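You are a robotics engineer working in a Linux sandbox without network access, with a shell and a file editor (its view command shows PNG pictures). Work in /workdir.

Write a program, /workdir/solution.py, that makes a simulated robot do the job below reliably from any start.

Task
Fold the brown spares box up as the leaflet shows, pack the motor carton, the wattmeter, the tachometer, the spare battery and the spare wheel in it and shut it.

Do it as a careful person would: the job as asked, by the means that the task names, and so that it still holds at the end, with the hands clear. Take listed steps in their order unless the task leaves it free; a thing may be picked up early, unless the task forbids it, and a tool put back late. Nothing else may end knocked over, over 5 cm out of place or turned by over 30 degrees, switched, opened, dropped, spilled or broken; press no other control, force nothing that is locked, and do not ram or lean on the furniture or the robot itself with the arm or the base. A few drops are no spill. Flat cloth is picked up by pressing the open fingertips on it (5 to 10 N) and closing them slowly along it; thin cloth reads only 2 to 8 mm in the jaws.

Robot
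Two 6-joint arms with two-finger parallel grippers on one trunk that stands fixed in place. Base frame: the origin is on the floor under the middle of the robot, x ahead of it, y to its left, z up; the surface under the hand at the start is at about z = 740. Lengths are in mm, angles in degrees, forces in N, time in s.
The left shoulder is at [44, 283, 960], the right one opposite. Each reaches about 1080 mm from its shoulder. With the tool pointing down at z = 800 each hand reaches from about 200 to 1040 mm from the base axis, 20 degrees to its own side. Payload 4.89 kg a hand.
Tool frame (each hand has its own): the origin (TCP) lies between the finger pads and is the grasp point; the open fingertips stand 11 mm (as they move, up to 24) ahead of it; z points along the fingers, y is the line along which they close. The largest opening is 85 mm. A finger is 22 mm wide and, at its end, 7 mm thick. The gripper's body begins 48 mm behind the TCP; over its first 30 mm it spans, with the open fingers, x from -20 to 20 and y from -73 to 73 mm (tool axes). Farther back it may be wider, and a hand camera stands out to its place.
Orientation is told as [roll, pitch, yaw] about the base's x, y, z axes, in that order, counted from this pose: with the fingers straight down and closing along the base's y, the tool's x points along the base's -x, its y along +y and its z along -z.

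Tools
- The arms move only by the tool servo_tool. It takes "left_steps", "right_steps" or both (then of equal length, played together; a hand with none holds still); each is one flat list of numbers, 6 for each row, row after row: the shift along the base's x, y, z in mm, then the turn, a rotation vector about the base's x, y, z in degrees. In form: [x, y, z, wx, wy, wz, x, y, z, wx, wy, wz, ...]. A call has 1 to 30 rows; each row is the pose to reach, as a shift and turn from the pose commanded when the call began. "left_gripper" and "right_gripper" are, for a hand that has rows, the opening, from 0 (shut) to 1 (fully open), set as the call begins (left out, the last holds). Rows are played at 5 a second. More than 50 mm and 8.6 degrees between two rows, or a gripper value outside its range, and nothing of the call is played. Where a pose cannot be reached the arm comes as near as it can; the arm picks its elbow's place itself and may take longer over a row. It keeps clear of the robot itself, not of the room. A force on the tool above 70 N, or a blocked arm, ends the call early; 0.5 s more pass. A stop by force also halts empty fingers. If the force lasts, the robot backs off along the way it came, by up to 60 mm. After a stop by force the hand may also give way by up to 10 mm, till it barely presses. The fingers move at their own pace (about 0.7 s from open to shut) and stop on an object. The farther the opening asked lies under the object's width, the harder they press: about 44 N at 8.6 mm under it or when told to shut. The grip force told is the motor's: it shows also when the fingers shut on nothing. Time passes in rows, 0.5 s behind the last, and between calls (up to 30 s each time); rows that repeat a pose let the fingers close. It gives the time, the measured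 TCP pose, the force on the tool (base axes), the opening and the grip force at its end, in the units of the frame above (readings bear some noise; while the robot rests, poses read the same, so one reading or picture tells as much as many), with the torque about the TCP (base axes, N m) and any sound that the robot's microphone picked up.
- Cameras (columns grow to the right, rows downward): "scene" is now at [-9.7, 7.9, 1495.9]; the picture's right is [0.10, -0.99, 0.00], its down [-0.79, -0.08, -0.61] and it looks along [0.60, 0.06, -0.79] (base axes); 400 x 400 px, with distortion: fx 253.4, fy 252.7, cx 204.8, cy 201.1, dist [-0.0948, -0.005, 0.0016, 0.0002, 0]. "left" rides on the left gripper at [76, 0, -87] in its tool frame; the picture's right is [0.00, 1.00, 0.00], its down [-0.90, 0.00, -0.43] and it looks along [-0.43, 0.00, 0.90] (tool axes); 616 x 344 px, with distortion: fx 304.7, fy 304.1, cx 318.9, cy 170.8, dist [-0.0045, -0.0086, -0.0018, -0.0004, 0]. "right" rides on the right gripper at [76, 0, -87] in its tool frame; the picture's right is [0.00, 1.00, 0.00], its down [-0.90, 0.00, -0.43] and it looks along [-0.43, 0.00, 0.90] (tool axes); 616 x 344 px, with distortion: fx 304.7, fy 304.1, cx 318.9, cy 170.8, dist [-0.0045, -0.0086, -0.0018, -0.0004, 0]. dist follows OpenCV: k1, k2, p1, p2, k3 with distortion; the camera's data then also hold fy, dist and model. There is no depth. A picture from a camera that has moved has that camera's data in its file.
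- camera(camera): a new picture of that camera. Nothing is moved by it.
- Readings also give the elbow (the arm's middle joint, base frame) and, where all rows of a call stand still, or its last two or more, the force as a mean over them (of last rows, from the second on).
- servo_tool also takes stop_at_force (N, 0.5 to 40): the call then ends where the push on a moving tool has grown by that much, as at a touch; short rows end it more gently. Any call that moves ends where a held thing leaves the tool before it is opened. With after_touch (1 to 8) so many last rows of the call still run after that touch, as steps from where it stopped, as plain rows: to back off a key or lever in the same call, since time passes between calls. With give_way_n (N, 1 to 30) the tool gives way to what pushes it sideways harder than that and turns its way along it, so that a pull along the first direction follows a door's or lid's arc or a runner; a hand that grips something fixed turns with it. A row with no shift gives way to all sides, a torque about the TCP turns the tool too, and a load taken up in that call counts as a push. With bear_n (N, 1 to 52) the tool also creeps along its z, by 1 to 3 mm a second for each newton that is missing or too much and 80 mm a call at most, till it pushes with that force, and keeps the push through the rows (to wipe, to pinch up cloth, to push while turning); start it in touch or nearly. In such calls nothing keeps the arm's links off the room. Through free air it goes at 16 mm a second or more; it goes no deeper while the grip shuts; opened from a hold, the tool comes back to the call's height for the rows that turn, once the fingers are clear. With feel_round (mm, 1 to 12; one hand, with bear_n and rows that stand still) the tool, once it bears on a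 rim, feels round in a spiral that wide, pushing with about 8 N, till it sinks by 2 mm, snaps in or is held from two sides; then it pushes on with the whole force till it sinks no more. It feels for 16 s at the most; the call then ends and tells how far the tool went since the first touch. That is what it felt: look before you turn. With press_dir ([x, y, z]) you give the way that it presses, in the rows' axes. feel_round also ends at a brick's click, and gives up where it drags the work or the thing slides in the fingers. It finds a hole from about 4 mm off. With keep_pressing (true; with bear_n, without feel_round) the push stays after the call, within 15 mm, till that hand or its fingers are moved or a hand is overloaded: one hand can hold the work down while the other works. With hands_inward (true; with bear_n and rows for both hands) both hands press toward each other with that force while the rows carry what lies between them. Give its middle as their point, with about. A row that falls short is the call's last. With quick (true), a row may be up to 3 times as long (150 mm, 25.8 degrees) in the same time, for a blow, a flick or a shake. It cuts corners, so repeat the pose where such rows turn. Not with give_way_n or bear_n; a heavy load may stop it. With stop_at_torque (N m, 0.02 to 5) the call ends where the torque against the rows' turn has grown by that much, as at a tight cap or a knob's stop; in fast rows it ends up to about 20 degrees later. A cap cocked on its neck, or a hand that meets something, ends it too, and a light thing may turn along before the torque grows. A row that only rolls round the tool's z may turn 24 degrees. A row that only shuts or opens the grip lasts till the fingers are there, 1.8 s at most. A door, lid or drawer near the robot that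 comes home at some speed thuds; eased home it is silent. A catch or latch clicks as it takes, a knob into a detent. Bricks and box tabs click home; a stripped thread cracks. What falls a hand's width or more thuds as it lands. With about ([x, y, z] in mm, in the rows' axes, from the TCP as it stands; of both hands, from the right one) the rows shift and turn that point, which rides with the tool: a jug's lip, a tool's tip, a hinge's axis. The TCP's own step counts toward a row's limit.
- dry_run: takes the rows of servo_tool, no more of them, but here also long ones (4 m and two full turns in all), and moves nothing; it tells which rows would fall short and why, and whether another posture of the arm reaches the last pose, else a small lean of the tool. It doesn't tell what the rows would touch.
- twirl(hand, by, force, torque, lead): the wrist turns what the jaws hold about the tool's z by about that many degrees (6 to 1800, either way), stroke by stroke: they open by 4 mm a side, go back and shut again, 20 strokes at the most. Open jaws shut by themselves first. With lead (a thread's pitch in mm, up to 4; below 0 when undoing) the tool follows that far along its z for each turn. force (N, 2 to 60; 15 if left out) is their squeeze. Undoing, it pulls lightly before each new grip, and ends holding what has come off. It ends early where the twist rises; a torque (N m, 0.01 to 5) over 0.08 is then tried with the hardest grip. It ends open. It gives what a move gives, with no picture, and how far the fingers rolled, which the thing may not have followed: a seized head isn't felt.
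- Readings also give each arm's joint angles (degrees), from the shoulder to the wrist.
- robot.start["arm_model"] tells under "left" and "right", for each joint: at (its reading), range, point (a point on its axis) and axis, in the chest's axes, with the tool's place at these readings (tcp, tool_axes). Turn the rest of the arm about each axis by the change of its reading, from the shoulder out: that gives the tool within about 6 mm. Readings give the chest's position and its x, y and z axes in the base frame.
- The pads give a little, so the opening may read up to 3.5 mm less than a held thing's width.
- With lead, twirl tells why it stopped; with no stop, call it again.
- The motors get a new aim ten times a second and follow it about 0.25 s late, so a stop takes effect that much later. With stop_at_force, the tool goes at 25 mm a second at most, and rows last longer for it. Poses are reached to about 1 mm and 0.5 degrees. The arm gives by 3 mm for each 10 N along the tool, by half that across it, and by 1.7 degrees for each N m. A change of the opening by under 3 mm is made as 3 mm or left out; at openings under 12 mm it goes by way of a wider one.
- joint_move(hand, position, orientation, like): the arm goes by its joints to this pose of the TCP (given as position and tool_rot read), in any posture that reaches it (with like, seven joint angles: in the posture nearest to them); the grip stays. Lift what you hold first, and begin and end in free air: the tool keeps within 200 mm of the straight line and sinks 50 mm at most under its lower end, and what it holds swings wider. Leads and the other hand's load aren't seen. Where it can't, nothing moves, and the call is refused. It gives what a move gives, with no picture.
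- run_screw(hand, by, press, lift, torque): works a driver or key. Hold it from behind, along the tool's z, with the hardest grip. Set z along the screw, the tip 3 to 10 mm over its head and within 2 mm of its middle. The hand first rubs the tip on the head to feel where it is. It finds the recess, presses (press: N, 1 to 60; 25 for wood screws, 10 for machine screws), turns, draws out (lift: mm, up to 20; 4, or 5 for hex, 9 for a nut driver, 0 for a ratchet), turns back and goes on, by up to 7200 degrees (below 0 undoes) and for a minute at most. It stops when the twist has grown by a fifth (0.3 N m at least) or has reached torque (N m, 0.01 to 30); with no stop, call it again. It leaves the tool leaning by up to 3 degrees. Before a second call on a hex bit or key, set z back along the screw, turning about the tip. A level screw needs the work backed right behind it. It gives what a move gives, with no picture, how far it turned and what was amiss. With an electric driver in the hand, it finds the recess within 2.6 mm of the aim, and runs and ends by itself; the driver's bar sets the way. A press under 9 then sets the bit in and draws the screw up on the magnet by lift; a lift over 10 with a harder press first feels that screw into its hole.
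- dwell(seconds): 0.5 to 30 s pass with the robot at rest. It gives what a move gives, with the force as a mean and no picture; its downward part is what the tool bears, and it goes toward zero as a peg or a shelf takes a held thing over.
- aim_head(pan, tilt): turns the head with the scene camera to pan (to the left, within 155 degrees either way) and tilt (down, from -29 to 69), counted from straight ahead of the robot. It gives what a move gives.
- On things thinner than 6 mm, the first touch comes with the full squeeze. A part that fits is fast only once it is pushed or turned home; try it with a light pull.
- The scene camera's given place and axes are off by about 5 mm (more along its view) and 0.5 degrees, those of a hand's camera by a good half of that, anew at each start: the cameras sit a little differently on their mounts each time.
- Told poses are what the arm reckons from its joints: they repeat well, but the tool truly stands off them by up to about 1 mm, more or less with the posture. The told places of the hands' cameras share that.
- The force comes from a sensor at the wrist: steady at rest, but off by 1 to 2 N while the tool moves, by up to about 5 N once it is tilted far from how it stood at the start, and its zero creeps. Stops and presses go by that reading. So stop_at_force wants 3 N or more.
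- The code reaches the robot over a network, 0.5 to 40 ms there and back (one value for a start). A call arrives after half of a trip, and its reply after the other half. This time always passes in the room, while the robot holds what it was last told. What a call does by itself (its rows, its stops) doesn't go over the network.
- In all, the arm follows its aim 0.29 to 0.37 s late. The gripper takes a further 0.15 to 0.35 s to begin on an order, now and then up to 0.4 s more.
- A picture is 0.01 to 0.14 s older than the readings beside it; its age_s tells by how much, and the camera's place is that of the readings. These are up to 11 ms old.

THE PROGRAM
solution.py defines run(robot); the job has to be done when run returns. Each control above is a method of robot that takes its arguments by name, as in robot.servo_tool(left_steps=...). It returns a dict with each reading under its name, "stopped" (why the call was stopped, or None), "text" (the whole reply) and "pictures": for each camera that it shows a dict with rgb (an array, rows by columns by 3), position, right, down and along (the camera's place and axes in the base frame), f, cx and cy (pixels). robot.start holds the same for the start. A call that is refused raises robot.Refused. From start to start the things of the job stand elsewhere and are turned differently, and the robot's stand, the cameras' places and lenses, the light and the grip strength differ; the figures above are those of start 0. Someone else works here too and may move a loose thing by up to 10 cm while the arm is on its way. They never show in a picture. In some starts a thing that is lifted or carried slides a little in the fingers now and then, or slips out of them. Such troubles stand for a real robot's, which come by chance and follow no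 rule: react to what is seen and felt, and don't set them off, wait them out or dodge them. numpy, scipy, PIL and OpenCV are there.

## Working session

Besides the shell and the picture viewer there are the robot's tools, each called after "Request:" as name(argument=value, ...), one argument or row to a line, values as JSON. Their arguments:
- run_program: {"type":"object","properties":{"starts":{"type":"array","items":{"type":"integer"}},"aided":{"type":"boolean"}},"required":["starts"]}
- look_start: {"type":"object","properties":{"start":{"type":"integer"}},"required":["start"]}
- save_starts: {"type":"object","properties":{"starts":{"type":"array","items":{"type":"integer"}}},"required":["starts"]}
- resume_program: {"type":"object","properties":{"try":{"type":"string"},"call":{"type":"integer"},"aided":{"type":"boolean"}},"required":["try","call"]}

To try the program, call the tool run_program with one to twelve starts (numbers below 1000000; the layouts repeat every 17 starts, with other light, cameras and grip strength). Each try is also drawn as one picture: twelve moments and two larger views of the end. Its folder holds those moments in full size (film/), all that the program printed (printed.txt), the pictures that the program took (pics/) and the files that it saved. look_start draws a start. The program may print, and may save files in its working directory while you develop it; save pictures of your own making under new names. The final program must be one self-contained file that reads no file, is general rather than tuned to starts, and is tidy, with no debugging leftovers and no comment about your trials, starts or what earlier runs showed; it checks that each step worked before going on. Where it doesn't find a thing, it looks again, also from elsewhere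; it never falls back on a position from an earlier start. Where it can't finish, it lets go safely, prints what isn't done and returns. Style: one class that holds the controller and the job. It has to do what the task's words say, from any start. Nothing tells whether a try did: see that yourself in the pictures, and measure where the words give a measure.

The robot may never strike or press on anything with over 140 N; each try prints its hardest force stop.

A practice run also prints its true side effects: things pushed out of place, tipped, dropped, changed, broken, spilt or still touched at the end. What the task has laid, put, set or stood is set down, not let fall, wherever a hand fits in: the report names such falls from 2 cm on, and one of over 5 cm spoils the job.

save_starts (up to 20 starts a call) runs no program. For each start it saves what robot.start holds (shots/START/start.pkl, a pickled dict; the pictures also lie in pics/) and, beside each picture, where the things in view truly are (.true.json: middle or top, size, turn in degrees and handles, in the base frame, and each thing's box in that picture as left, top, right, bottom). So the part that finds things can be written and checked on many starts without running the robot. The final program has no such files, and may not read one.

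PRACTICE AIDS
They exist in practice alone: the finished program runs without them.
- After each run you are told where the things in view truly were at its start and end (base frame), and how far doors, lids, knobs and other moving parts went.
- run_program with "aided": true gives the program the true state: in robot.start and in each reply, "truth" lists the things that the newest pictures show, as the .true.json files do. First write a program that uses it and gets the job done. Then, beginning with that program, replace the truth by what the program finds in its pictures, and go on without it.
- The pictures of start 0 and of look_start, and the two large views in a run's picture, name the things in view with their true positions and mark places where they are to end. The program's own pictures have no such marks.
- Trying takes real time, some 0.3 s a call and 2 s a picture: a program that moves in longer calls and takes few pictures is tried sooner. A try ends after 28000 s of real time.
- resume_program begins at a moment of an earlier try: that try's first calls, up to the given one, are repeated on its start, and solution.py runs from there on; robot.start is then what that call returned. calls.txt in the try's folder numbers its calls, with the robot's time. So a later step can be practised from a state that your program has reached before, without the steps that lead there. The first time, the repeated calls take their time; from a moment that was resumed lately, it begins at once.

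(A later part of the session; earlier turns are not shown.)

View /workdir/runs/054_start107/film.png

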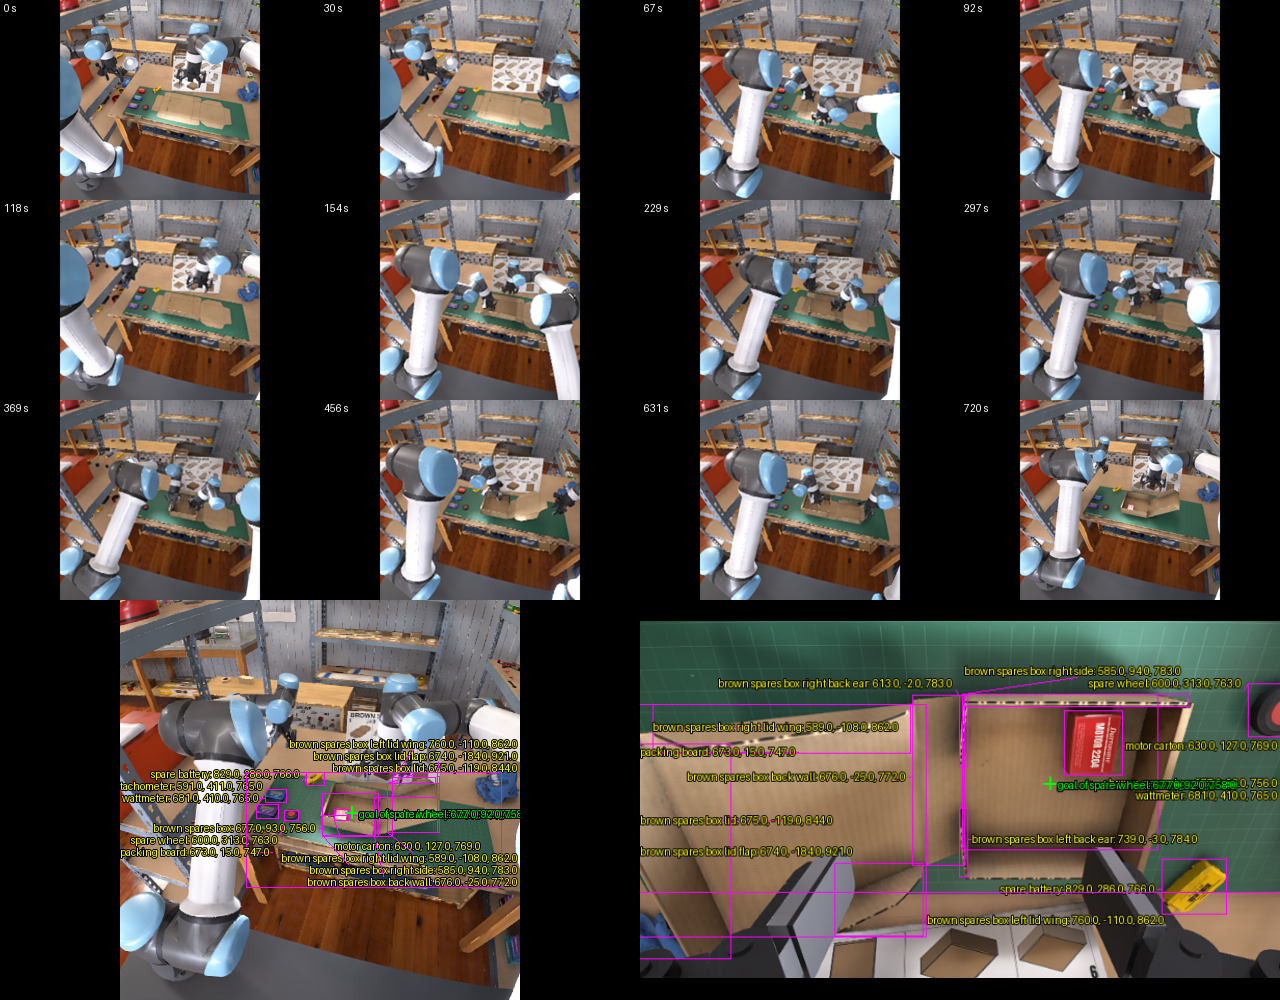

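```bash
cd /workdir && wc -l sol/core.py && sed -n 1,420p sol/core.py
```

```text
1500 sol/core.py
"""Folds the spares box as its leaflet shows, packs five spares into it and shuts it.

Work is done in the box frame: origin under the middle of the base, u across the blank
(away from the robot), v along it (from the lid to the front wall), z up. A hand's pose is
(tip, R): the point where the shut fingertips end, and the tool's axes as columns.
Lengths are in mm, angles in degrees, forces in N.
"""
import itertools
import re

import cv2
import numpy as np
from scipy.optimize import least_squares
from scipy.spatial.distance import cdist
from scipy.spatial.transform import Rotation

U, V, Z = np.eye(3)
HANDS = ("left", "right")
OTHER = {"left": "right", "right": "left"}
SIDE_OF = {"left": 1, "right": -1}
DOWN = np.diag([-1.0, 1.0, -1.0])
TIP = 24.0              # from the TCP to the ends of the shut fingers
PAD = 11.0              # half the width of a finger
FULL = 85.0             # widest opening
UPPER_ARM = 100.0       # how far the other arm has to stay from its middle
TABLE_Z = 740.0
BOARD = 15.0            # thickness of the packing board
CARD = 3.0
RIM = 55.0              # height of the finished walls
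PITCH = 47.0            # lean at which the palm reaches a wall's top before the fingers reach the base


def mirrored(half):
    return half + [(-u, v) for u, v in reversed(half)]


def flipped(outline, su, sv=1):
    return [(su * u, sv * v) for u, v in outline]


SIDE = [(91.5, -94.5), (145.5, -94.5), (145.5, 94.5), (91.5, 94.5)]
EAR = [(95, 94.5), (143.7, 94.5), (143.7, 134), (133.7, 154), (95, 154)]
WING = [(88, -157), (101, -161.5), (112, -171.5), (122, -185), (133, -207), (133, -310.5), (88, -327)]
# name: (parent, point on the crease, way from the crease to the free edge, outline on the flat blank)
PANELS = {
    "base": (None, (0, 0), (0, 1), mirrored([(91.5, -96.5), (91.5, 96.5)])),
    "near side": ("base", (-91.5, 0), (-1, 0), flipped(SIDE, -1)),
    "far side": ("base", (91.5, 0), (1, 0), SIDE),
    "near front ear": ("near side", (0, 94.5), (0, 1), flipped(EAR, -1)),
    "far front ear": ("far side", (0, 94.5), (0, 1), EAR),
    "near back ear": ("near side", (0, -94.5), (0, -1), flipped(EAR, -1, -1)),
    "far back ear": ("far side", (0, -94.5), (0, -1), flipped(EAR, 1, -1)),
    "front wall": ("base", (0, 96.5), (0, 1), mirrored([(93, 96.5), (93, 150)])),
    "wall top": ("front wall", (0, 150), (0, 1), mirrored([(89, 150), (89, 156)])),
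    "inner wall": ("wall top", (0, 156), (0, 1), mirrored(
        [(89, 156), (87.3, 208.6), (68, 208.6), (66, 211.6), (35, 211.6), (33, 208.6)])),
    "back wall": ("base", (0, -96.5), (0, -1), mirrored([(91.5, -150), (91.5, -96.5)])),
    "lid": ("back wall", (0, -150), (0, -1), mirrored([(88.3, -333.8), (88.3, -150)])),
    "near wing": ("lid", (-88, 0), (-1, 0), flipped(WING, -1)),
    "far wing": ("lid", (88, 0), (1, 0), WING),
    "flap": ("lid", (0, -333.4), (0, -1), mirrored([(70.7, -378.5), (82.7, -333.4)])),
}
# name: (range of hue, least saturation, size of the coloured part, size, berth in the box, way of its length there)
SPARES = {
    "motor carton": ((-20, 16), 0.42, (60, 45, 23), (60, 45, 23), (-47, 33), 0),
    "wattmeter": ((195, 238), 0.42, (78, 42, 21), (78, 42, 21), (35, -49), 90),
    "tachometer": ((245, 305), 0.3, (78, 42, 21), (78, 42, 21), (-35, -49), 90),
    "spare battery": ((34, 68), 0.62, (88, 34, 22), (88, 34, 22), (0, -43), 90),
    "spare wheel": ((-20, 18), 0.42, (27, 27, 17), (52, 52, 17), (30, 45), 90),
}
# where a hand looks into the folded tray from: tip and twist
TRAY_VIEWS = [((0, 70, 170), -90), ((-20, 20, 230), -90), ((-30, 0, 230), 0)]


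def vec(*a):
    return np.array(a, float)


def unit(a):
    return a / np.maximum(np.linalg.norm(a, axis=-1, keepdims=True), 1e-9)


def cos(deg):
    return np.cos(np.radians(deg))


def sin(deg):
    return np.sin(np.radians(deg))


def wrap(deg, period=360):
    return (deg + period / 2) % period - period / 2


def turn(rotvec_deg):
    return Rotation.from_rotvec(rotvec_deg, degrees=True).as_matrix()


def rotvec(R):
    return Rotation.from_matrix(R).as_rotvec(degrees=True)


def tool(twist=0.0, about_u=0.0, about_v=0.0):
    """Tool axes: pointing down with the camera on the near side, twisted about z, then leant."""
    return turn(vec(about_u, about_v, 0)) @ turn(Z * twist) @ DOWN


def pitched(twist, pitch):
    """Tool axes leant about the line along which the fingers close, with the camera on top."""
    return tool(twist) @ turn(V * pitch)


def tool_angles(R):
    axis = np.cross(-Z, R[:, 2])
    lean = unit(axis) * np.degrees(np.arctan2(np.linalg.norm(axis), -R[2, 2]))
    x = turn(-lean) @ R[:, 0]
    return vec(wrap(np.degrees(np.arctan2(-x[1], -x[0])) + 45) - 45, lean[0], lean[1])


def holding(point, R, local):
    """The pose that puts a point of the hand (tool axes, from the tip) on a point in space."""
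    return point - R @ local, R


def finger_end(opening):
    """Where the fingers end along the tool's z, from the tip: they draw back as they open."""
    return np.sqrt(57.5 ** 2 - (opening / 2 - 5.7) ** 2) - 57.2


class BoxPacker:
    def __init__(self, robot):
        self.robot = robot
        self.state = robot.start
        self.shoulder = {h: vec(*self.state["chest position"]) + self.state["arm_model"][h]["point"][0]
                         for h in HANDS}
        self.command = {h: self.measured(h) for h in HANDS}
        self.home = dict(self.command)
        self.pinning = None                         # the hand that holds the card down
        self.carrying = None                        # where the spare that is held was taken from
        self.station = None                         # what the steps under way need of the box's place
        self.clicks = 0
        self.mount = {camera: np.zeros(6) for camera in HANDS + ("scene",)}
        self.board_z = TABLE_Z + BOARD
        self.board = None                           # middle and yaw, half extents
        self.place = vec(0, 0, 0)                   # x, y and yaw of the box frame
        self.angles = dict.fromkeys(PANELS, 0.0)    # how far each crease is folded
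        self.slack = {}                             # how unsure those angles are
        self.spares = {}                            # x, y and yaw of each spare
        self.tumbled = set()                        # spares that may not lie flat any more
        self.lamp = vec(0, 0, 9999)                 # the bulb of a lamp that hangs over the bench
        self.scout = "left"                         # the hand that looks at the spares and packs them

    # ------------------------------------------------------------------ frames

    def to_world(self, points, place=None):
        x, y, yaw = self.place if place is None else place
        return points @ turn(Z * yaw).T + vec(x, y, self.board_z)

    def to_box(self, points, place=None):
        x, y, yaw = self.place if place is None else place
        return (points - vec(x, y, self.board_z)) @ turn(Z * yaw)

    def measured(self, hand):
        R = Rotation.from_euler("xyz", self.state[hand + "_tool_rot"], degrees=True).as_matrix()
        return vec(*self.state[hand + "_position"]), R @ DOWN

    def pose_of(self, tcp, R):
        return self.to_box(tcp + TIP * R[:, 2]), turn(-Z * self.place[2]) @ R

    def tcp_of(self, tip, R):
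        R = turn(Z * self.place[2]) @ R
        return self.to_world(tip) - TIP * R[:, 2], R

    def aim(self, hand):
        return self.pose_of(*self.command[hand])

    def tip(self, hand):
        return self.pose_of(*self.measured(hand))[0]

    def force(self, hand):
        return vec(*self.state[hand + "_contact_force"]) @ turn(Z * self.place[2])

    def opening(self, hand):
        return self.state[hand + "_opening"]

    def board_margin(self, points):
        """How far inside the board's edge these world points lie."""
        middle, half = self.board
        return (half - np.abs(self.to_box(points, middle)[..., :2])).min(-1)

    # ------------------------------------------------------------------ shapes and clearances

    @staticmethod
    def panel_frames(angles):
        frames = {}
        for name, (parent, crease, out, _) in PANELS.items():
            R, t = frames.get(parent, (np.eye(3), np.zeros(3)))
            fold = turn(vec(out[1], -out[0], 0) * angles[name])
            crease = vec(*crease, CARD / 2)
            frames[name] = R @ fold, t + R @ (crease - fold @ crease)
        return frames

    def box_balls(self, **changes):
        """The raised parts of the box as small balls (u, v, z, radius)."""
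        angles = dict(self.angles, **{name.replace("_", " "): a for name, a in changes.items()})
        points = []
        for name, (R, t) in self.panel_frames(angles).items():
            low, high = np.min(PANELS[name][3], 0), np.max(PANELS[name][3], 0)
            grid = [np.linspace(a, b, int((b - a) / 14) + 2) for a, b in zip(low, high)]
            points.append(np.array(list(itertools.product(*grid, [CARD / 2]))) @ R.T + t)
        points = np.concatenate(points)
        points = np.r_[points[points[:, 2] > 12], [vec(0, 0, -500)]]
        return np.c_[points, np.full(len(points), CARD / 2)]

    def arm_shape(self, hand, tip, R):
        """Points along the arm from the wrist to the shoulder, and by how much the arm is overtaxed."""
        shoulder = self.to_box(self.shoulder[hand])
        wrist = tip - 266 * R[..., 2]
        away = wrist - shoulder
        radius = np.hypot(away[..., 0], away[..., 1])
        bearing = np.arctan2(away[..., 1], away[..., 0]) + SIDE_OF[hand] * np.arcsin(np.minimum(134 / radius, 1))
        across = np.stack([-np.sin(bearing), np.cos(bearing), 0 * bearing], -1)
        link = unit(np.cross(R[..., 2], across))
        joint = wrist - 100 * link
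        forearm = joint + SIDE_OF[hand] * 127 * across
        stretch = np.linalg.norm(forearm - shoulder, axis=-1, keepdims=True)
        along = unit(forearm - shoulder)
        run = np.minimum((425 ** 2 - 392 ** 2 + stretch ** 2) / (2 * stretch), 425)
        elbow = shoulder + along * run + np.cross(along, across) * np.sqrt(425 ** 2 - run ** 2)
        roll = np.degrees(np.arccos(np.clip(-(R[..., 0] * link).sum(-1), -1, 1)))
        strain = np.maximum.reduce([stretch[..., 0] - 800, 260 - radius, 3 * (roll - 160)])
        inward = -SIDE_OF[hand] * 137 * across
        return ([wrist, joint, (joint + forearm) / 2] + [forearm + k * (elbow - forearm) for k in (0, 0.25, 0.5, 0.75, 1)]
                + [inward + elbow + k * (shoulder - elbow) for k in (0, 0.25, 0.5, 0.75, 1)]), strain

    def strains(self, hand, poses):
        tips, axes = map(np.array, zip(*poses))
        return self.arm_shape(hand, tips, axes)[-1]

    def strain(self, hand, poses):
        return self.strains(hand, poses).max()

    def hand_balls(self, hand, poses, opening):
        """The gripper, its camera and the arm at these poses as balls (u, v, z, radius)."""
        w = opening / 2
        fingers = [(0, w + 2, -12, 12), (0, w + 2, -30, 13), (0, 0.9 * w + 12, -52, 16),
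                   (0, 0.5 * w + 30, -68, 19), (0, 0.15 * w + 43, -88, 25)]
        local = np.array(fingers + [(x, -y, z, r) for x, y, z, r in fingers] + [
            (0, 0, -90, 25), (0, 0, -130, 40), (0, 0, -170, 42), (0, 0, -210, 45),
            (78, 0, -126, 29), (48, 0, -135, 22), (-36, 0, -126, 24)], float)
        tips, axes = map(np.array, zip(*poses))
        arm = self.arm_shape(hand, tips, axes)[0]
        centres = np.concatenate([tips[:, None] + local[:, :3] @ axes.transpose(0, 2, 1), np.stack(arm, 1)], 1)
        radii = np.tile(np.r_[local[:, 3], [60] * 8, [UPPER_ARM] * 5], len(tips))
        return np.c_[centres.reshape(-1, 3), radii]

    @staticmethod
    def gap(a, b):
        return (cdist(a[:, :3], b[:, :3]) - a[:, 3:] - b[:, 3]).min()

    def room_gap(self, balls):
        """Clearance from the lamp, from the leaflet behind the board and from the shelves at both ends of the bench."""
        middle, (half_width, half_length) = self.board
        points = self.to_world(balls[:, :3])
        u, v, z = self.to_box(points, middle).T
        leaflet = np.maximum.reduce([half_width + 30 + 0.35 * z - u, abs(v) - 240, z - 260])
        left_shelves = np.maximum(half_length + 170 - v, -335 - u)
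        right_shelf = np.hypot(np.maximum(half_length + 200 + v, 0), np.maximum(z - 190, 0))
        right_wares = half_length + 265 + v
        lamp = np.linalg.norm(points - self.lamp, axis=1) - 70
        return (np.minimum.reduce([leaflet, left_shelves, right_shelf, right_wares, lamp]) - np.minimum(balls[:, 3], 80)).min()

    def can_take(self, hand, pose):
        return self.strain(hand, [pose]) <= 5 and self.room_gap(self.hand_balls(hand, [pose], FULL)) > 10

    # ------------------------------------------------------------------ motion

    @staticmethod
    def between(poses, step, spin):
        marks = [np.r_[tip, tool_angles(R)] for tip, R in poses]
        rows = []
        for a, b in zip(marks, marks[1:]):
            d = b - a
            count = max(1, np.linalg.norm(d[:3]) / step, (abs(d[3]) + np.linalg.norm(d[4:])) / spin)
            rows += list(np.linspace(a, b, int(np.ceil(count - 1e-6)) + 1)[1:])
        return [(row[:3], tool(*row[3:])) for row in rows]

    def move(self, hand, path, opening=None, step=40, spin=8, hold=0, **options):
        """Runs the hand through these poses. Tells whether a touch or a lost spare ended it early."""
        poses = self.between([self.aim(hand)] + path, step, spin)
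        poses += poses[-1:] * hold
        if opening is not None:
            options[hand + "_gripper"] = float(np.clip(opening / FULL, 0, 1))
        while poses:
            p0, R0 = self.command[hand]
            rows = []
            for pose in poses[:30]:
                p, R = self.tcp_of(*pose)
                rows.append(np.r_[p - p0, rotvec(R @ R0.T)])
                if np.linalg.norm(rows[-1][3:]) > 160:
                    break
            self.state = self.robot.servo_tool(**{hand + "_steps": np.round(rows, 3).ravel().tolist()}, **options)
            self.command[hand] = p, R
            self.clicks += (self.state.get("heard") or "").count("click")
            stopped = self.state["stopped"] or ""
            if "out of reach" in self.state["text"] and np.linalg.norm(self.measured(hand)[0] - p) > 8:
                self.command[hand] = self.measured(hand)
                raise RuntimeError(f"the {hand} hand could not get to its goal")
            if stopped or "bear_n" in options:
                self.take_stock(hand)
            if "left the tool" in stopped and not self.carrying:
                row = re.search(r"row (\d+)", stopped)
                poses = poses[min(int(row[1]) if row else 1, len(poses) - 1):]
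                poses = self.between([self.aim(hand), poses[0]], step, spin) + poses[1:]
            elif "left the tool" in stopped or (stopped and "stop_at_force" in options):
                return True
            elif stopped:
                raise RuntimeError(f"the {hand} hand was {stopped}")
            else:
                poses = poses[len(rows):]
        return False

    def take_stock(self, hand):
        """Counts further moves from where the hand truly stands."""
        (p, R), told = self.measured(hand), self.command[hand][1]
        self.command[hand] = p, told if np.linalg.norm(rotvec(R @ told.T)) < 2.5 else R

    def stay(self, hand, opening=None, hold=3, **options):
        return self.move(hand, [self.aim(hand)], opening, hold=hold, **options)

    def shift(self, hand, by, opening=None):
        """Steps clear of what the hand has touched."""
        tip, R = self.aim(hand)
        self.move(hand, [(tip + by, R)], opening, hold=1)
        self.command[hand] = self.measured(hand)

    def route(self, hand, pose, opening, height):
        """Up, across and down, as low as clears the box."""
        (a, Ra), (b, Rb) = self.aim(hand), pose
        box = self.box_balls()
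        for z in np.arange(height, 330, 30):
            path = [(vec(*a[:2], max(a[2], z)), Ra), (vec(*b[:2], max(b[2], z)), Rb)]
            if self.gap(self.hand_balls(hand, self.between(path, 25, 15), opening), box) > 8:
                break
        return path + [pose]

    def travel(self, hand, pose, opening=None, height=85):
        """A move through free air, with the other hand sent out of the way if need be."""
        width = self.opening(hand) if opening is None else opening
        path = self.route(hand, pose, max(width, self.opening(hand)), height)
        self.make_room(hand, self.between([self.aim(hand)] + path, 40, 20), width)
        if self.move(hand, path, opening, step=45, hold=2):
            return True
        if np.linalg.norm(self.tip(hand) - pose[0]) > 8:
            self.command[hand] = self.measured(hand)
            raise RuntimeError(f"the {hand} hand fell short of its goal")
        self.take_stock(hand)
        return False

    def make_room(self, hand, poses, opening):
        other = OTHER[hand]
        needed = self.hand_balls(hand, poses, opening)

        def room(pose):
            return self.gap(needed, self.hand_balls(other, [pose], self.opening(other)))

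        def merit(path):
            passing = self.hand_balls(other, self.between([self.aim(other)] + path, 40, 20), self.opening(other))
            return (min(self.gap(passing, self.hand_balls(hand, [self.aim(hand)], self.opening(hand))), 8),
                    not self.board or self.can_take(other, path[-1]), min(room(path[-1]), 70))

        if self.pinning:
            if room(self.aim(other)) < 0:
                raise RuntimeError("the hands would meet")
        elif room(self.aim(other)) < 30:
            back = unit(self.to_box(self.shoulder[other]) * vec(1, 1, 0))
            parks = [(vec(-60, SIDE_OF[other] * v, 170), DOWN) for v in (260, 340, 420, 520)]
            parks += [(back * distance + 170 * Z, DOWN) for distance in (300, 380, 460)] + [self.pose_of(*self.home[other])]
            self.move(other, max((self.route(other, park, self.opening(other), 120) for park in parks), key=merit),
                      step=45, hold=1)
            self.command[other] = self.measured(other)

    def plan_pin(self, hand, spot, region, work, box, lean=20):
        """A pose near this spot from which the hand can hold the card down clear of the other hand's work."""
        (u0, u1), (v0, v1) = region
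        spots = [spot] + [vec(u, v, spot[2]) for u in np.linspace(u0, u1, 5) for v in np.linspace(v0, v1, 5)]
        options = []
        for tilt, swing, twist in itertools.product((lean, 10, 30, 40, 50), range(-135, 136, 15), (0, 90, -90, 45, -45)):
            axis = turn(Z * swing) @ U * -SIDE_OF[hand]
            R = tool(twist, *(axis * tilt)[:2])
            rest = PAD * abs(R[2, 0]) + 7 * abs(R[2, 1])
            awkward = abs(tilt - lean) / 8 + abs(swing) / 45 + abs(twist) / 60
            options += [(awkward + np.linalg.norm(p - spot) / 20, p + Z * rest, R) for p in spots]
        costs, tips, axes = map(np.array, zip(*options))
        strains = self.arm_shape(hand, tips, axes)[-1]
        margins = self.board_margin(self.to_world(tips))    # pressed near the board's edge, the box would tip up
        costs += np.maximum(strains + 20, 0) / 10 + np.maximum(45 - margins, 0) / 3
        best, least = None, np.inf
        for i in np.argsort(costs):
            if costs[i] >= least:
                break
            if strains[i] > 8 or margins[i] < 15:
                continue
            balls = self.hand_balls(hand, [(tips[i], axes[i]), (tips[i] + 60 * Z, axes[i])], 0)
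            high = balls[balls[:, 3] > 15]
            lifted = self.hand_balls(hand, [(tips[i] + 95 * Z, axes[i])], 0)
            clear = min(self.gap(balls, work) - 6, self.gap(lifted, work[work[:, 3] >= UPPER_ARM]), self.gap(balls, box),
                        self.room_gap(balls), (high[:, 2] - high[:, 3]).min() - spot[2] - 4)
            cost = costs[i] + max(10 - clear, 0) / 2
            if clear > 1 and cost < least:
                best, least = (tips[i], axes[i]), cost
        if best is None:
            raise RuntimeError("there is no room to hold the card down")
        return best

    def pin(self, hand, pose, force):
        """Holds the card down with the shut fingers till unpin."""
        tip, R = pose
        self.pinning = hand
        self.travel(hand, (tip + 7 * Z, R), 0)
```

```bash
cd /workdir && sed -n 420,800p sol/core.py
```

```text
        self.travel(hand, (tip + 7 * Z, R), 0)
        self.stay(hand, hold=5, bear_n=force, keep_pressing=True, press_dir=[0, 0, -1])
        if self.force(hand)[2] < force / 2 or abs(self.tip(hand)[2] - tip[2]) > 8:
            raise RuntimeError("the holding hand did not come to rest on the card")

    def unpin(self):
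        if self.pinning:
            hand, self.pinning = self.pinning, None
            self.shift(hand, 95 * Z)

    # ------------------------------------------------------------------ pictures

    def picture(self, camera, reply=None):
        pic = dict((reply or self.robot.camera(camera=camera))["pictures"][camera], camera=camera)
        rgb = cv2.GaussianBlur(pic["rgb"].astype(np.float32), (0, 0), 0.7)
        r, g, b = cv2.split(rgb)
        pic["red"] = r
        pic["hsv"] = cv2.cvtColor(rgb / 255, cv2.COLOR_RGB2HSV)
        pic["green"] = ((g > 1.15 * r + 3) & (g > 0.95 * b)).astype(np.float32)
        pic["card"] = ((r > 0.98 * g) & (r < 1.6 * g) & (g > 1.08 * b) & (b > 0.3 * r) & (r > 40)).astype(np.float32)
        return pic

    def picture_from(self, hand, tip, *angles):
        self.travel(hand, (vec(*tip), tool(*angles)), None if self.carrying and hand == self.scout else FULL)
        return self.picture(hand)

    def camera_pose(self, pic, mounts=None):
        mount = (mounts or self.mount)[pic["camera"]]
        axes = np.column_stack([pic["right"], pic["down"], pic["along"]])
        return pic["position"] + axes @ mount[:3], axes @ turn(mount[3:])

    def project(self, pic, points, mounts=None):
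        eye, axes = self.camera_pose(pic, mounts)
        p = (points - eye) @ axes
        depth = np.maximum(p[..., 2], 1.0)
        x, y = p[..., 0] / depth, p[..., 1] / depth
        k1, k2, p1, p2, k3 = pic["dist"]
        r2 = np.minimum(x * x + y * y, 2.0)
        s = 1 + r2 * (k1 + r2 * (k2 + r2 * k3))
        return np.stack([pic["cx"] + pic["f"] * (x * s + 2 * p1 * x * y + p2 * (r2 + 2 * x * x)),
                         pic["cy"] + pic["fy"] * (y * s + 2 * p2 * x * y + p1 * (r2 + 2 * y * y))], -1)

    def rays(self, pic, pixels):
        lens = np.array([[pic["f"], 0, pic["cx"]], [0, pic["fy"], pic["cy"]], [0, 0, 1]])
        flat = cv2.undistortPoints(pixels.reshape(-1, 1, 2).astype(float), lens, np.array(pic["dist"], float))
        eye, axes = self.camera_pose(pic)
        return eye, np.c_[flat[:, 0], np.ones(len(flat))] @ axes.T

    def onto_plane(self, pic, pixels, z):
        eye, rays = self.rays(pic, pixels)
        return eye + rays * ((z - eye[2]) / np.minimum(rays[:, 2], -0.01))[:, None]

    @staticmethod
    def sample(image, pixels):
        q = np.clip(pixels, -9, 9999).astype(np.float32).reshape(-1, pixels.shape[-2], 2)
        return cv2.remap(image, q, None, cv2.INTER_LINEAR).reshape(pixels.shape[:-1])

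    def top_view(self, pics, xs, ys):
        """Maps of card and of green board, seen from above; rows follow x."""
        grid = np.stack(np.meshgrid(xs, ys, [self.board_z], indexing="ij"), -1)[:, :, 0]
        pixels = [self.project(pic, grid) for pic in pics]
        return [np.max([self.sample(pic[kind], q) for pic, q in zip(pics, pixels)], 0) for kind in ("card", "green")]

    def match_blank(self, pics):
        """The likeliest place of the flat blank anywhere before the robot, and a score up to 2."""
        cell, half = 6.0, 72
        xs, ys = np.arange(-400, 1600, cell), np.arange(-1500, 1500, cell)
        card, green = self.top_view(pics, xs, ys)
        best = -np.inf, None
        for yaw in np.arange(-80, 81, 2.5):
            shape = np.zeros((2 * half + 1,) * 2, np.float32)
            for *_, corners in PANELS.values():
                corners = np.array(corners) @ turn(Z * yaw)[:2, :2].T / cell + half
                cv2.fillPoly(shape, [np.round(corners[:, ::-1]).astype(np.int32)], 1.0)
            ring = cv2.dilate(shape, cv2.getStructuringElement(cv2.MORPH_ELLIPSE, (9, 9))) - shape
            scores = cv2.matchTemplate(card * (1 - green) - green, shape / shape.sum() - ring / ring.sum(), cv2.TM_CCORR)
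            _, score, _, (j, i) = cv2.minMaxLoc(scores)
            best = max(best, (score, (xs[i + half], ys[j + half], yaw)))
        return best[0], vec(*best[1])

    def measure_board(self, pics):
        xs, ys = (np.arange(c - 700, c + 700, 2.0) for c in self.place[:2])
        green = (self.top_view(pics, xs, ys)[1] > 0.5).astype(np.uint8)
        green = cv2.morphologyEx(green, cv2.MORPH_OPEN, np.ones((3, 3)))
        count, labels = cv2.connectedComponents(cv2.dilate(green, np.ones((15, 15))))
        i, j = np.nonzero(green & (labels == np.bincount(labels[green > 0], minlength=count).argmax()))
        middle, size, yaw = cv2.minAreaRect(np.c_[xs[i], ys[j]].astype(np.float32))
        yaw = self.place[2] + wrap(yaw + 90 * (size[0] > size[1]) - self.place[2], 180)
        self.board = vec(*middle, yaw), np.sort(size) / 2

    def cover(self, pic, place, angles):
        """The pixels that the box takes up in a picture."""
        cover = np.zeros(pic["red"].shape, np.float32)
        for name, (R, t) in self.panel_frames(angles).items():
            corners = np.array([(u, v, z) for u, v in PANELS[name][3] for z in (0, CARD)]) @ R.T + t
            pixels = np.clip(self.project(pic, self.to_world(corners, place)), -9999, 9999)
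            cv2.fillConvexPoly(cover, cv2.convexHull(np.round(pixels).astype(np.int32)), 1.0)
        return cover

    def silhouette(self, pic, place, angles):
        """Points of the box's outline in a picture: their panels, places on the blank, pixels and normals."""
        names, flat, pixels, normals = [], [], [], []
        for name, (R, t) in self.panel_frames(angles).items():
            def shown(points):
                return self.project(pic, self.to_world(points @ R.T + t, place))

            corners = np.c_[PANELS[name][3], np.zeros(len(PANELS[name][3]))]
            middle = shown(np.r_[corners, corners + CARD * Z]).mean(0)
            edges = [(a, b, int(np.linalg.norm(b - a) / 6)) for a, b in zip(corners, np.roll(corners, 1, 0))]
            points = np.concatenate([np.linspace(a, b, count + 2)[1:-1] for a, b, count in edges])
            ways = np.concatenate([np.tile(unit(b - a), (count, 1)) for a, b, count in edges])
            low, high = shown(points), shown(points + CARD * Z)
            normal = unit(shown(points + ways) - low) @ [[0, 1], [-1, 0]]
            normal *= np.sign((((low + high) / 2 - middle) * normal).sum(1, keepdims=True))
            top = ((high - low) * normal).sum(1, keepdims=True) > 0
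            names += [name] * len(points)
            flat.append(points + top * CARD * Z)
            pixels.append(np.where(top, high, low))
            normals.append(normal)
        flat, pixels, normals = map(np.concatenate, (flat, pixels, normals))
        beyond = pixels[:, None] + normals[:, None] * vec(2, 3, 4)[:, None]
        keep = ((pixels > 4).all(1) & (pixels < vec(*pic["red"].shape[::-1]) - 5).all(1)
                & (self.sample(self.cover(pic, place, angles), beyond).max(1) < 0.5))
        return np.array(names)[keep], flat[keep], pixels[keep], normals[keep]

    def folded(self, names, flat, angles):
        points = flat.copy()
        for name, (R, t) in self.panel_frames(angles).items():
            points[names == name] = flat[names == name] @ R.T + t
        return points

    def find_edges(self, pic, pixels, normals, reach):
        """Along each normal, the nearest step from card to green board, and whether there is one."""
        offsets = np.arange(-reach - 4, reach + 4.1, 0.5)
        line = pixels[:, None] + normals[:, None] * offsets[:, None]
        red, card, green = (self.sample(pic[kind], line) for kind in ("red", "card", "green"))
        drop = (red[:, 6:-10] - red[:, 10:-6]) * (card[:, 2:-14] > 0.5) * (green[:, 14:-2] > 0.5)
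        best = (drop * np.exp(-(offsets[8:-8] / (1.5 * reach)) ** 2)).argmax(1)
        rows = np.arange(len(best))
        window = red[rows[:, None], best[:, None] + np.arange(3, 14)]
        high, low = window[:, 0], window[:, -1]
        share = np.clip((window - low[:, None]) / np.maximum(high - low, 1)[:, None], 0, 1)
        offset = offsets[best + 3] + 0.5 * (share.sum(1) - 0.5)
        return pixels + normals * offset[:, None], (drop[rows, best] > 6) & (high > 1.25 * low)

    def fit_box(self, pics, doubt=6.0, cameras=(), reaches=(12, 6, 3)):
        """Fits the box's place, its loose creases and these cameras' mounts to the outline in the pictures."""
        loose = list(self.slack)

        def unpack(x):
            return (x[:3], dict(self.angles, **dict(zip(loose, x[3:]))),
                    dict(self.mount, **dict(zip(cameras, x[3 + len(loose):].reshape(-1, 6)))))

        def errors(x):
            place, angles, mounts = unpack(x)
            misses = [((self.project(pic, self.to_world(self.folded(names, flat, angles), place), mounts) - found)
                       * normals).sum(1) for pic, names, flat, found, normals in matches]
            misses = np.concatenate(misses + [np.zeros(0)]) / (reach / 4)
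            return np.r_[np.sign(misses) * np.sqrt(np.log1p(misses ** 2)) / 2, (x - prior) / spread]

        x = prior = np.concatenate([self.place, [self.angles[n] for n in loose]] + [self.mount[c] for c in cameras])
        spread = np.r_[doubt, doubt, doubt / 4, [self.slack[n] for n in loose], [2, 2, 4, 0.3, 0.3, 0.3] * len(cameras)]
        for reach in reaches:
            place, angles, self.mount = unpack(x)
            matches = []
            for pic in pics:
                names, flat, pixels, normals = self.silhouette(pic, place, angles)
                if len(names):
                    found, ok = self.find_edges(pic, pixels, normals, reach)
                    matches.append((pic, names[ok], flat[ok], found[ok], normals[ok]))
            x = least_squares(errors, x, x_scale=spread, max_nfev=8, ftol=1e-3).x
        self.place, self.angles, self.mount = unpack(x)

    def agreement(self, pic, inset=3):
        """How many outline points the picture bears out, and at how many it shows bare board this far inside."""
        _, _, pixels, normals = self.silhouette(pic, self.place, self.angles)
        if not len(pixels):
            return 0, 0
        found, ok = self.find_edges(pic, pixels, normals, 3)
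        bare = self.sample(pic["green"], pixels[:, None] - normals[:, None] * vec(inset, inset + 2)[:, None]).min(1) > 0.5
        return (ok & (np.linalg.norm(found - pixels, axis=1) < 1.8)).sum(), bare.sum()

    def borne_out(self, pic, least=30):
        seen, bare = self.agreement(pic)
        return seen >= least and bare <= 0.2 * seen

    def search_box(self, pic):
        """Tries all places round the last known one, for a box that has been moved."""
        names, flat, _, normals = self.silhouette(pic, self.place, self.angles)
        if not len(names):
            return
        points, normals = self.folded(names, flat, self.angles)[::2], normals[::2]
        shifts = np.array(list(itertools.product(range(-120, 121, 6), range(-120, 121, 6), [0])))
        best = -1, None
        for yaw in np.arange(-30, 31, 2.0):
            pixels = self.project(pic, self.to_world(points, self.place + Z * yaw) + shifts[:, None])
            scores = (self.sample(pic["card"], pixels - 6 * normals) * self.sample(pic["green"], pixels + 6 * normals)).sum(1)
            best = max(best, (scores.max(), tuple(self.place + shifts[scores.argmax()] + Z * yaw)))
        self.place = vec(*best[1])

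    def survey(self, hand, views=None):
        """Finds the box anew from above."""
        views = views or [(vec(-60, -55 + 35 * SIDE_OF[hand], 220), 0), (vec(0, 60, 220), -90), (vec(-30, -120, 300), 0)]
        place, angles = self.place, self.angles
        for view in views:
            pic = self.picture_from(hand, *view)
            for wide in (False, True):
                if wide:
                    self.search_box(pic)
                self.fit_box([pic], 10)
                if self.borne_out(pic):
                    return pic
                self.place, self.angles = place, angles
        raise RuntimeError("the box is not to be seen as it should be")

    def confirm(self, hand):
        """A last close look before a touch: takes up a small creep and tells a larger move."""
        pic = self.picture(hand)
        self.fit_box([pic], 0.7, reaches=(5, 3))
        seen, bare = self.agreement(pic, 10)
        if bare > 8 + 0.5 * seen:
            raise RuntimeError("the box has moved")

    def check_folded(self, hand, rests, v):
        """Looks, from over this v, whether the board shows where these panels lay before they were folded."""
        self.angles.update(rests)
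        self.slack.update(dict.fromkeys(rests, 4))
        pic = self.survey(hand, [((0, v, 220), -90 if v > 0 else 90), ((-30, v, 260), 0)])
        taken = cv2.dilate(self.cover(pic, self.place, self.angles), np.ones((9, 9)))
        for name in rests:
            rows, columns = np.nonzero(self.cover(pic, self.place, {**self.angles, name: 0}) > taken)
            if len(rows):
                on_board = self.board_margin(self.onto_plane(pic, np.c_[columns, rows], self.board_z)) > 8
                card, green = (pic[kind][rows, columns][on_board].sum() for kind in ("card", "green"))
                if card > green / 2 + 40:
                    raise RuntimeError(f"the {name} does not stand")
            if self.angles[name] < rests[name] - 10:
                raise RuntimeError(f"the {name} has sprung back too far")

    def find_spare(self, pic, name, floor=None):
        """Where a spare lies (x, y, yaw), from the patch of its colour that has its size; None if not seen."""
        (low, high), least, (length, width, height), *_ = SPARES[name]
        hue, saturation, value = cv2.split(pic["hsv"])
        in_hue = (hue - low) % 360 < high - low
        mask = (in_hue & (saturation > least) & (value > 0.12)).astype(np.uint8)
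        nearby = cv2.dilate(value * mask, np.ones((7, 7)))
        mask |= (nearby > 0) & (value > np.maximum(1.05 * nearby, 0.65)) & (in_hue | (saturation < 0.12))    # washed out by glare
        mask = cv2.morphologyEx(cv2.morphologyEx(mask, cv2.MORPH_OPEN, np.ones((3, 3))), cv2.MORPH_CLOSE, np.ones((7, 7)))
        is_wheel = length == width
        corners = np.array(list(itertools.product((-length / 2, length / 2), (-width / 2, width / 2), (0, -height))))
        corners[:, 2] *= not is_wheel
        best, least_misfit = None, 32 if name in self.tumbled else 14
        for contour in cv2.findContours(mask, cv2.RETR_EXTERNAL, cv2.CHAIN_APPROX_SIMPLE)[0]:
            hull = cv2.convexHull(contour)[:, 0]
            if cv2.contourArea(hull) < 120 or hull.min() < 1 or (hull > vec(*mask.shape[::-1]) - 2).any():
                continue
            middle = self.onto_plane(pic, hull, self.board_z + height).mean(0)
            if self.board_margin(middle) < -140 or self.to_box(middle, self.board[0])[0] < -self.board[1][0] - 30:
                continue
            top = (floor or self.floor_under(middle)) + height
            seen = self.onto_plane(pic, hull, top)
            (x, y), size, yaw = cv2.minAreaRect(seen[:, :2].astype(np.float32))
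            yaw += 90 * (size[0] < size[1])
            axes, middle = turn(Z * yaw), vec(x, y, top)
            for _ in range(3):
                model = self.onto_plane(pic, self.project(pic, corners @ axes.T + middle), top) @ axes
                misses = np.array([(seen @ axes).min(0) - model.min(0), (seen @ axes).max(0) - model.max(0)])
                middle = middle + axes @ misses.mean(0)
            misfit = np.abs(misses[1] - misses[0]).max()
            if is_wheel:
                tyre = middle + 19 * np.array([[cos(a), sin(a), 0] for a in range(0, 360, 30)])
                misfit += 30 * (np.median(self.sample(saturation * value, self.project(pic, tyre))) > 0.1)
            if misfit < least_misfit:
                best, least_misfit = vec(*middle[:2], yaw), misfit
        return best

    def floor_under(self, point):
        """The height of what a spare rests on there: the box's base, the board or the table."""
        if (np.abs(self.to_box(point)[:2]) < 95).all():
            return self.board_z + CARD
        return self.board_z - BOARD * (self.board_margin(point) < -12)

    def note_spares(self, pic):
        found = {name: self.find_spare(pic, name) for name in SPARES}
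        found = {name: place for name, place in found.items() if place is not None}
        self.spares.update(found)
        return found

    # ------------------------------------------------------------------ getting to know the bench

    def find_blank(self):
        pics = [self.picture(camera, self.robot.start) for camera in self.robot.start["pictures"]]
        score, self.place = self.match_blank(pics)
        pan, tilt = self.state["head pan, tilt"]
        for swing in (0, 35, -35):
            if score > 1.0:
                return
            for hand in HANDS:
                aside = self.to_box(self.shoulder[hand] + vec(380, 0, 120)), self.pose_of(*self.home[hand])[1]
                self.move(hand, [aside], step=45, hold=1)
            self.state = self.robot.aim_head(pan=pan + swing, tilt=tilt)
            pics += [self.picture("scene")]
            score, self.place = self.match_blank(pics[3:])
        if score <= 1.0:
            raise RuntimeError("the blank is not to be seen")

    def study_bench(self):
        """Finds the blank, the board and the spares, and learns how the hands' cameras sit."""
        self.mount = {camera: np.zeros(6) for camera in self.mount}
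        self.find_blank()
        first = self.picture_from("right", vec(-60, -90, 220))
        self.search_box(first)
        self.fit_box([first], 10)
        pics = [first] + [self.picture_from("right", tip, twist) for tip, twist in (
            (vec(0, -250, 190), 90), (vec(-60, -330, 150), 0), (vec(-60, 60, 110), 0), (vec(0, 20, 190), -90))]
        self.travel("right", (vec(0, 0, CARD + 25), DOWN), 0)
        if not self.move("right", [(vec(0, 0, -12), DOWN)], step=3, stop_at_force=4):
            raise RuntimeError("the blank was not felt")
        felt = self.tip("right")[2] - CARD
        self.board_z += felt if abs(felt) > 3 else 0
        self.shift("right", 90 * Z)
        views = [(vec(-40, 60, 190), 0), (vec(0, 60, 190), -90), (vec(30, 290, 190), -90), (vec(20, 290, 200), 0)]
        if self.strain("left", [(tip, tool(twist)) for tip, twist in views]) > 10:
            self.scout, views = "right", views[2:]
        pics += [self.picture_from(self.scout, tip, twist) for tip, twist in views]
        self.fit_box(pics, 20, cameras=HANDS)
        if not all(self.borne_out(pic) for pic in pics[:2] + pics[4:5]):
            raise RuntimeError("the pictures do not agree on the blank's place")
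        self.measure_board(pics)
        for pic in pics[-2:]:
            self.note_spares(pic)

    def bright_discs(self, pic):
        """Rays to the round patches of a picture that are as bright as a bulb."""
        light = pic["hsv"][..., 2] * (1 - pic["hsv"][..., 1])
        mask = cv2.morphologyEx((light > 0.9 * np.percentile(light, 99.9)).astype(np.uint8), cv2.MORPH_OPEN, np.ones((5, 5)))
        discs = []
        for contour in cv2.findContours(mask, cv2.RETR_EXTERNAL, cv2.CHAIN_APPROX_NONE)[0]:
            middle, radius = cv2.minEnclosingCircle(contour)
            if radius > 8 and cv2.contourArea(contour) > 0.7 * np.pi * radius ** 2:
                eye, rays = self.rays(pic, vec(*middle))
                discs.append((eye, unit(rays[0])))
        return discs

    def find_lamp(self, tries):
        """Looks from two places for a lamp that hangs over the spares' end of the bench."""
        middle, half = self.board
        corner = self.to_box(self.to_world(vec(*half, 0) + 70 * V, middle))
        sightings = []
        for tip in (vec(-100, 220, 200), vec(50, 220, 200)):
            way = unit((corner - tip) * vec(1, 1, 0))
            twist = np.degrees(np.arctan2(way[1], way[0]))
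            sightings.append(self.bright_discs(self.picture_from(self.scout, tip, twist, 50 * way[1], -50 * way[0])))
        self.travel(self.scout, (vec(0, 150, 200), DOWN))
        for (eye_a, ray_a), (eye_b, ray_b) in itertools.product(*sightings):
            a, b = np.linalg.lstsq(np.c_[ray_a, -ray_b], eye_b - eye_a, rcond=None)[0]
            bulb = eye_a + a * ray_a
            if np.linalg.norm(bulb - eye_b - b * ray_b) < 12 and 200 < a < 700 and bulb[2] > self.board_z + 100:
                self.lamp = bulb - 15 * ray_a

    def learn_left_camera(self, tries):
        """Learns how the left camera sits, if the blank was out of that hand's reach at first."""
        if self.scout == "right":
            pics = [self.survey("right")] + [self.picture_from("left", tip, twist) for tip, twist in (
                (vec(-70, 40, 190), 0), (vec(-30, 100, 170), -90), (vec(-30, 190, 110), -90))]
            self.fit_box(pics, 2, cameras=["left"])

    # ------------------------------------------------------------------ folding

    @staticmethod
    def crease(name):
        _, point, out, _ = PANELS[name]
        return vec(*point, 0), vec(*out, 0)

    @staticmethod
    def edge_tool(out, camera):
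        """A tool whose fingers stand side by side along an edge; camera is +1 for outward, -1 for inward."""
        return np.column_stack([camera * out, np.cross(-Z, camera * out), -Z])

    def over_edge(self, crease, out, length, camera, opening=60, gap=7):
        R = turn(Z * 4) @ turn(-1.5 * out) @ self.edge_tool(out, camera)
```

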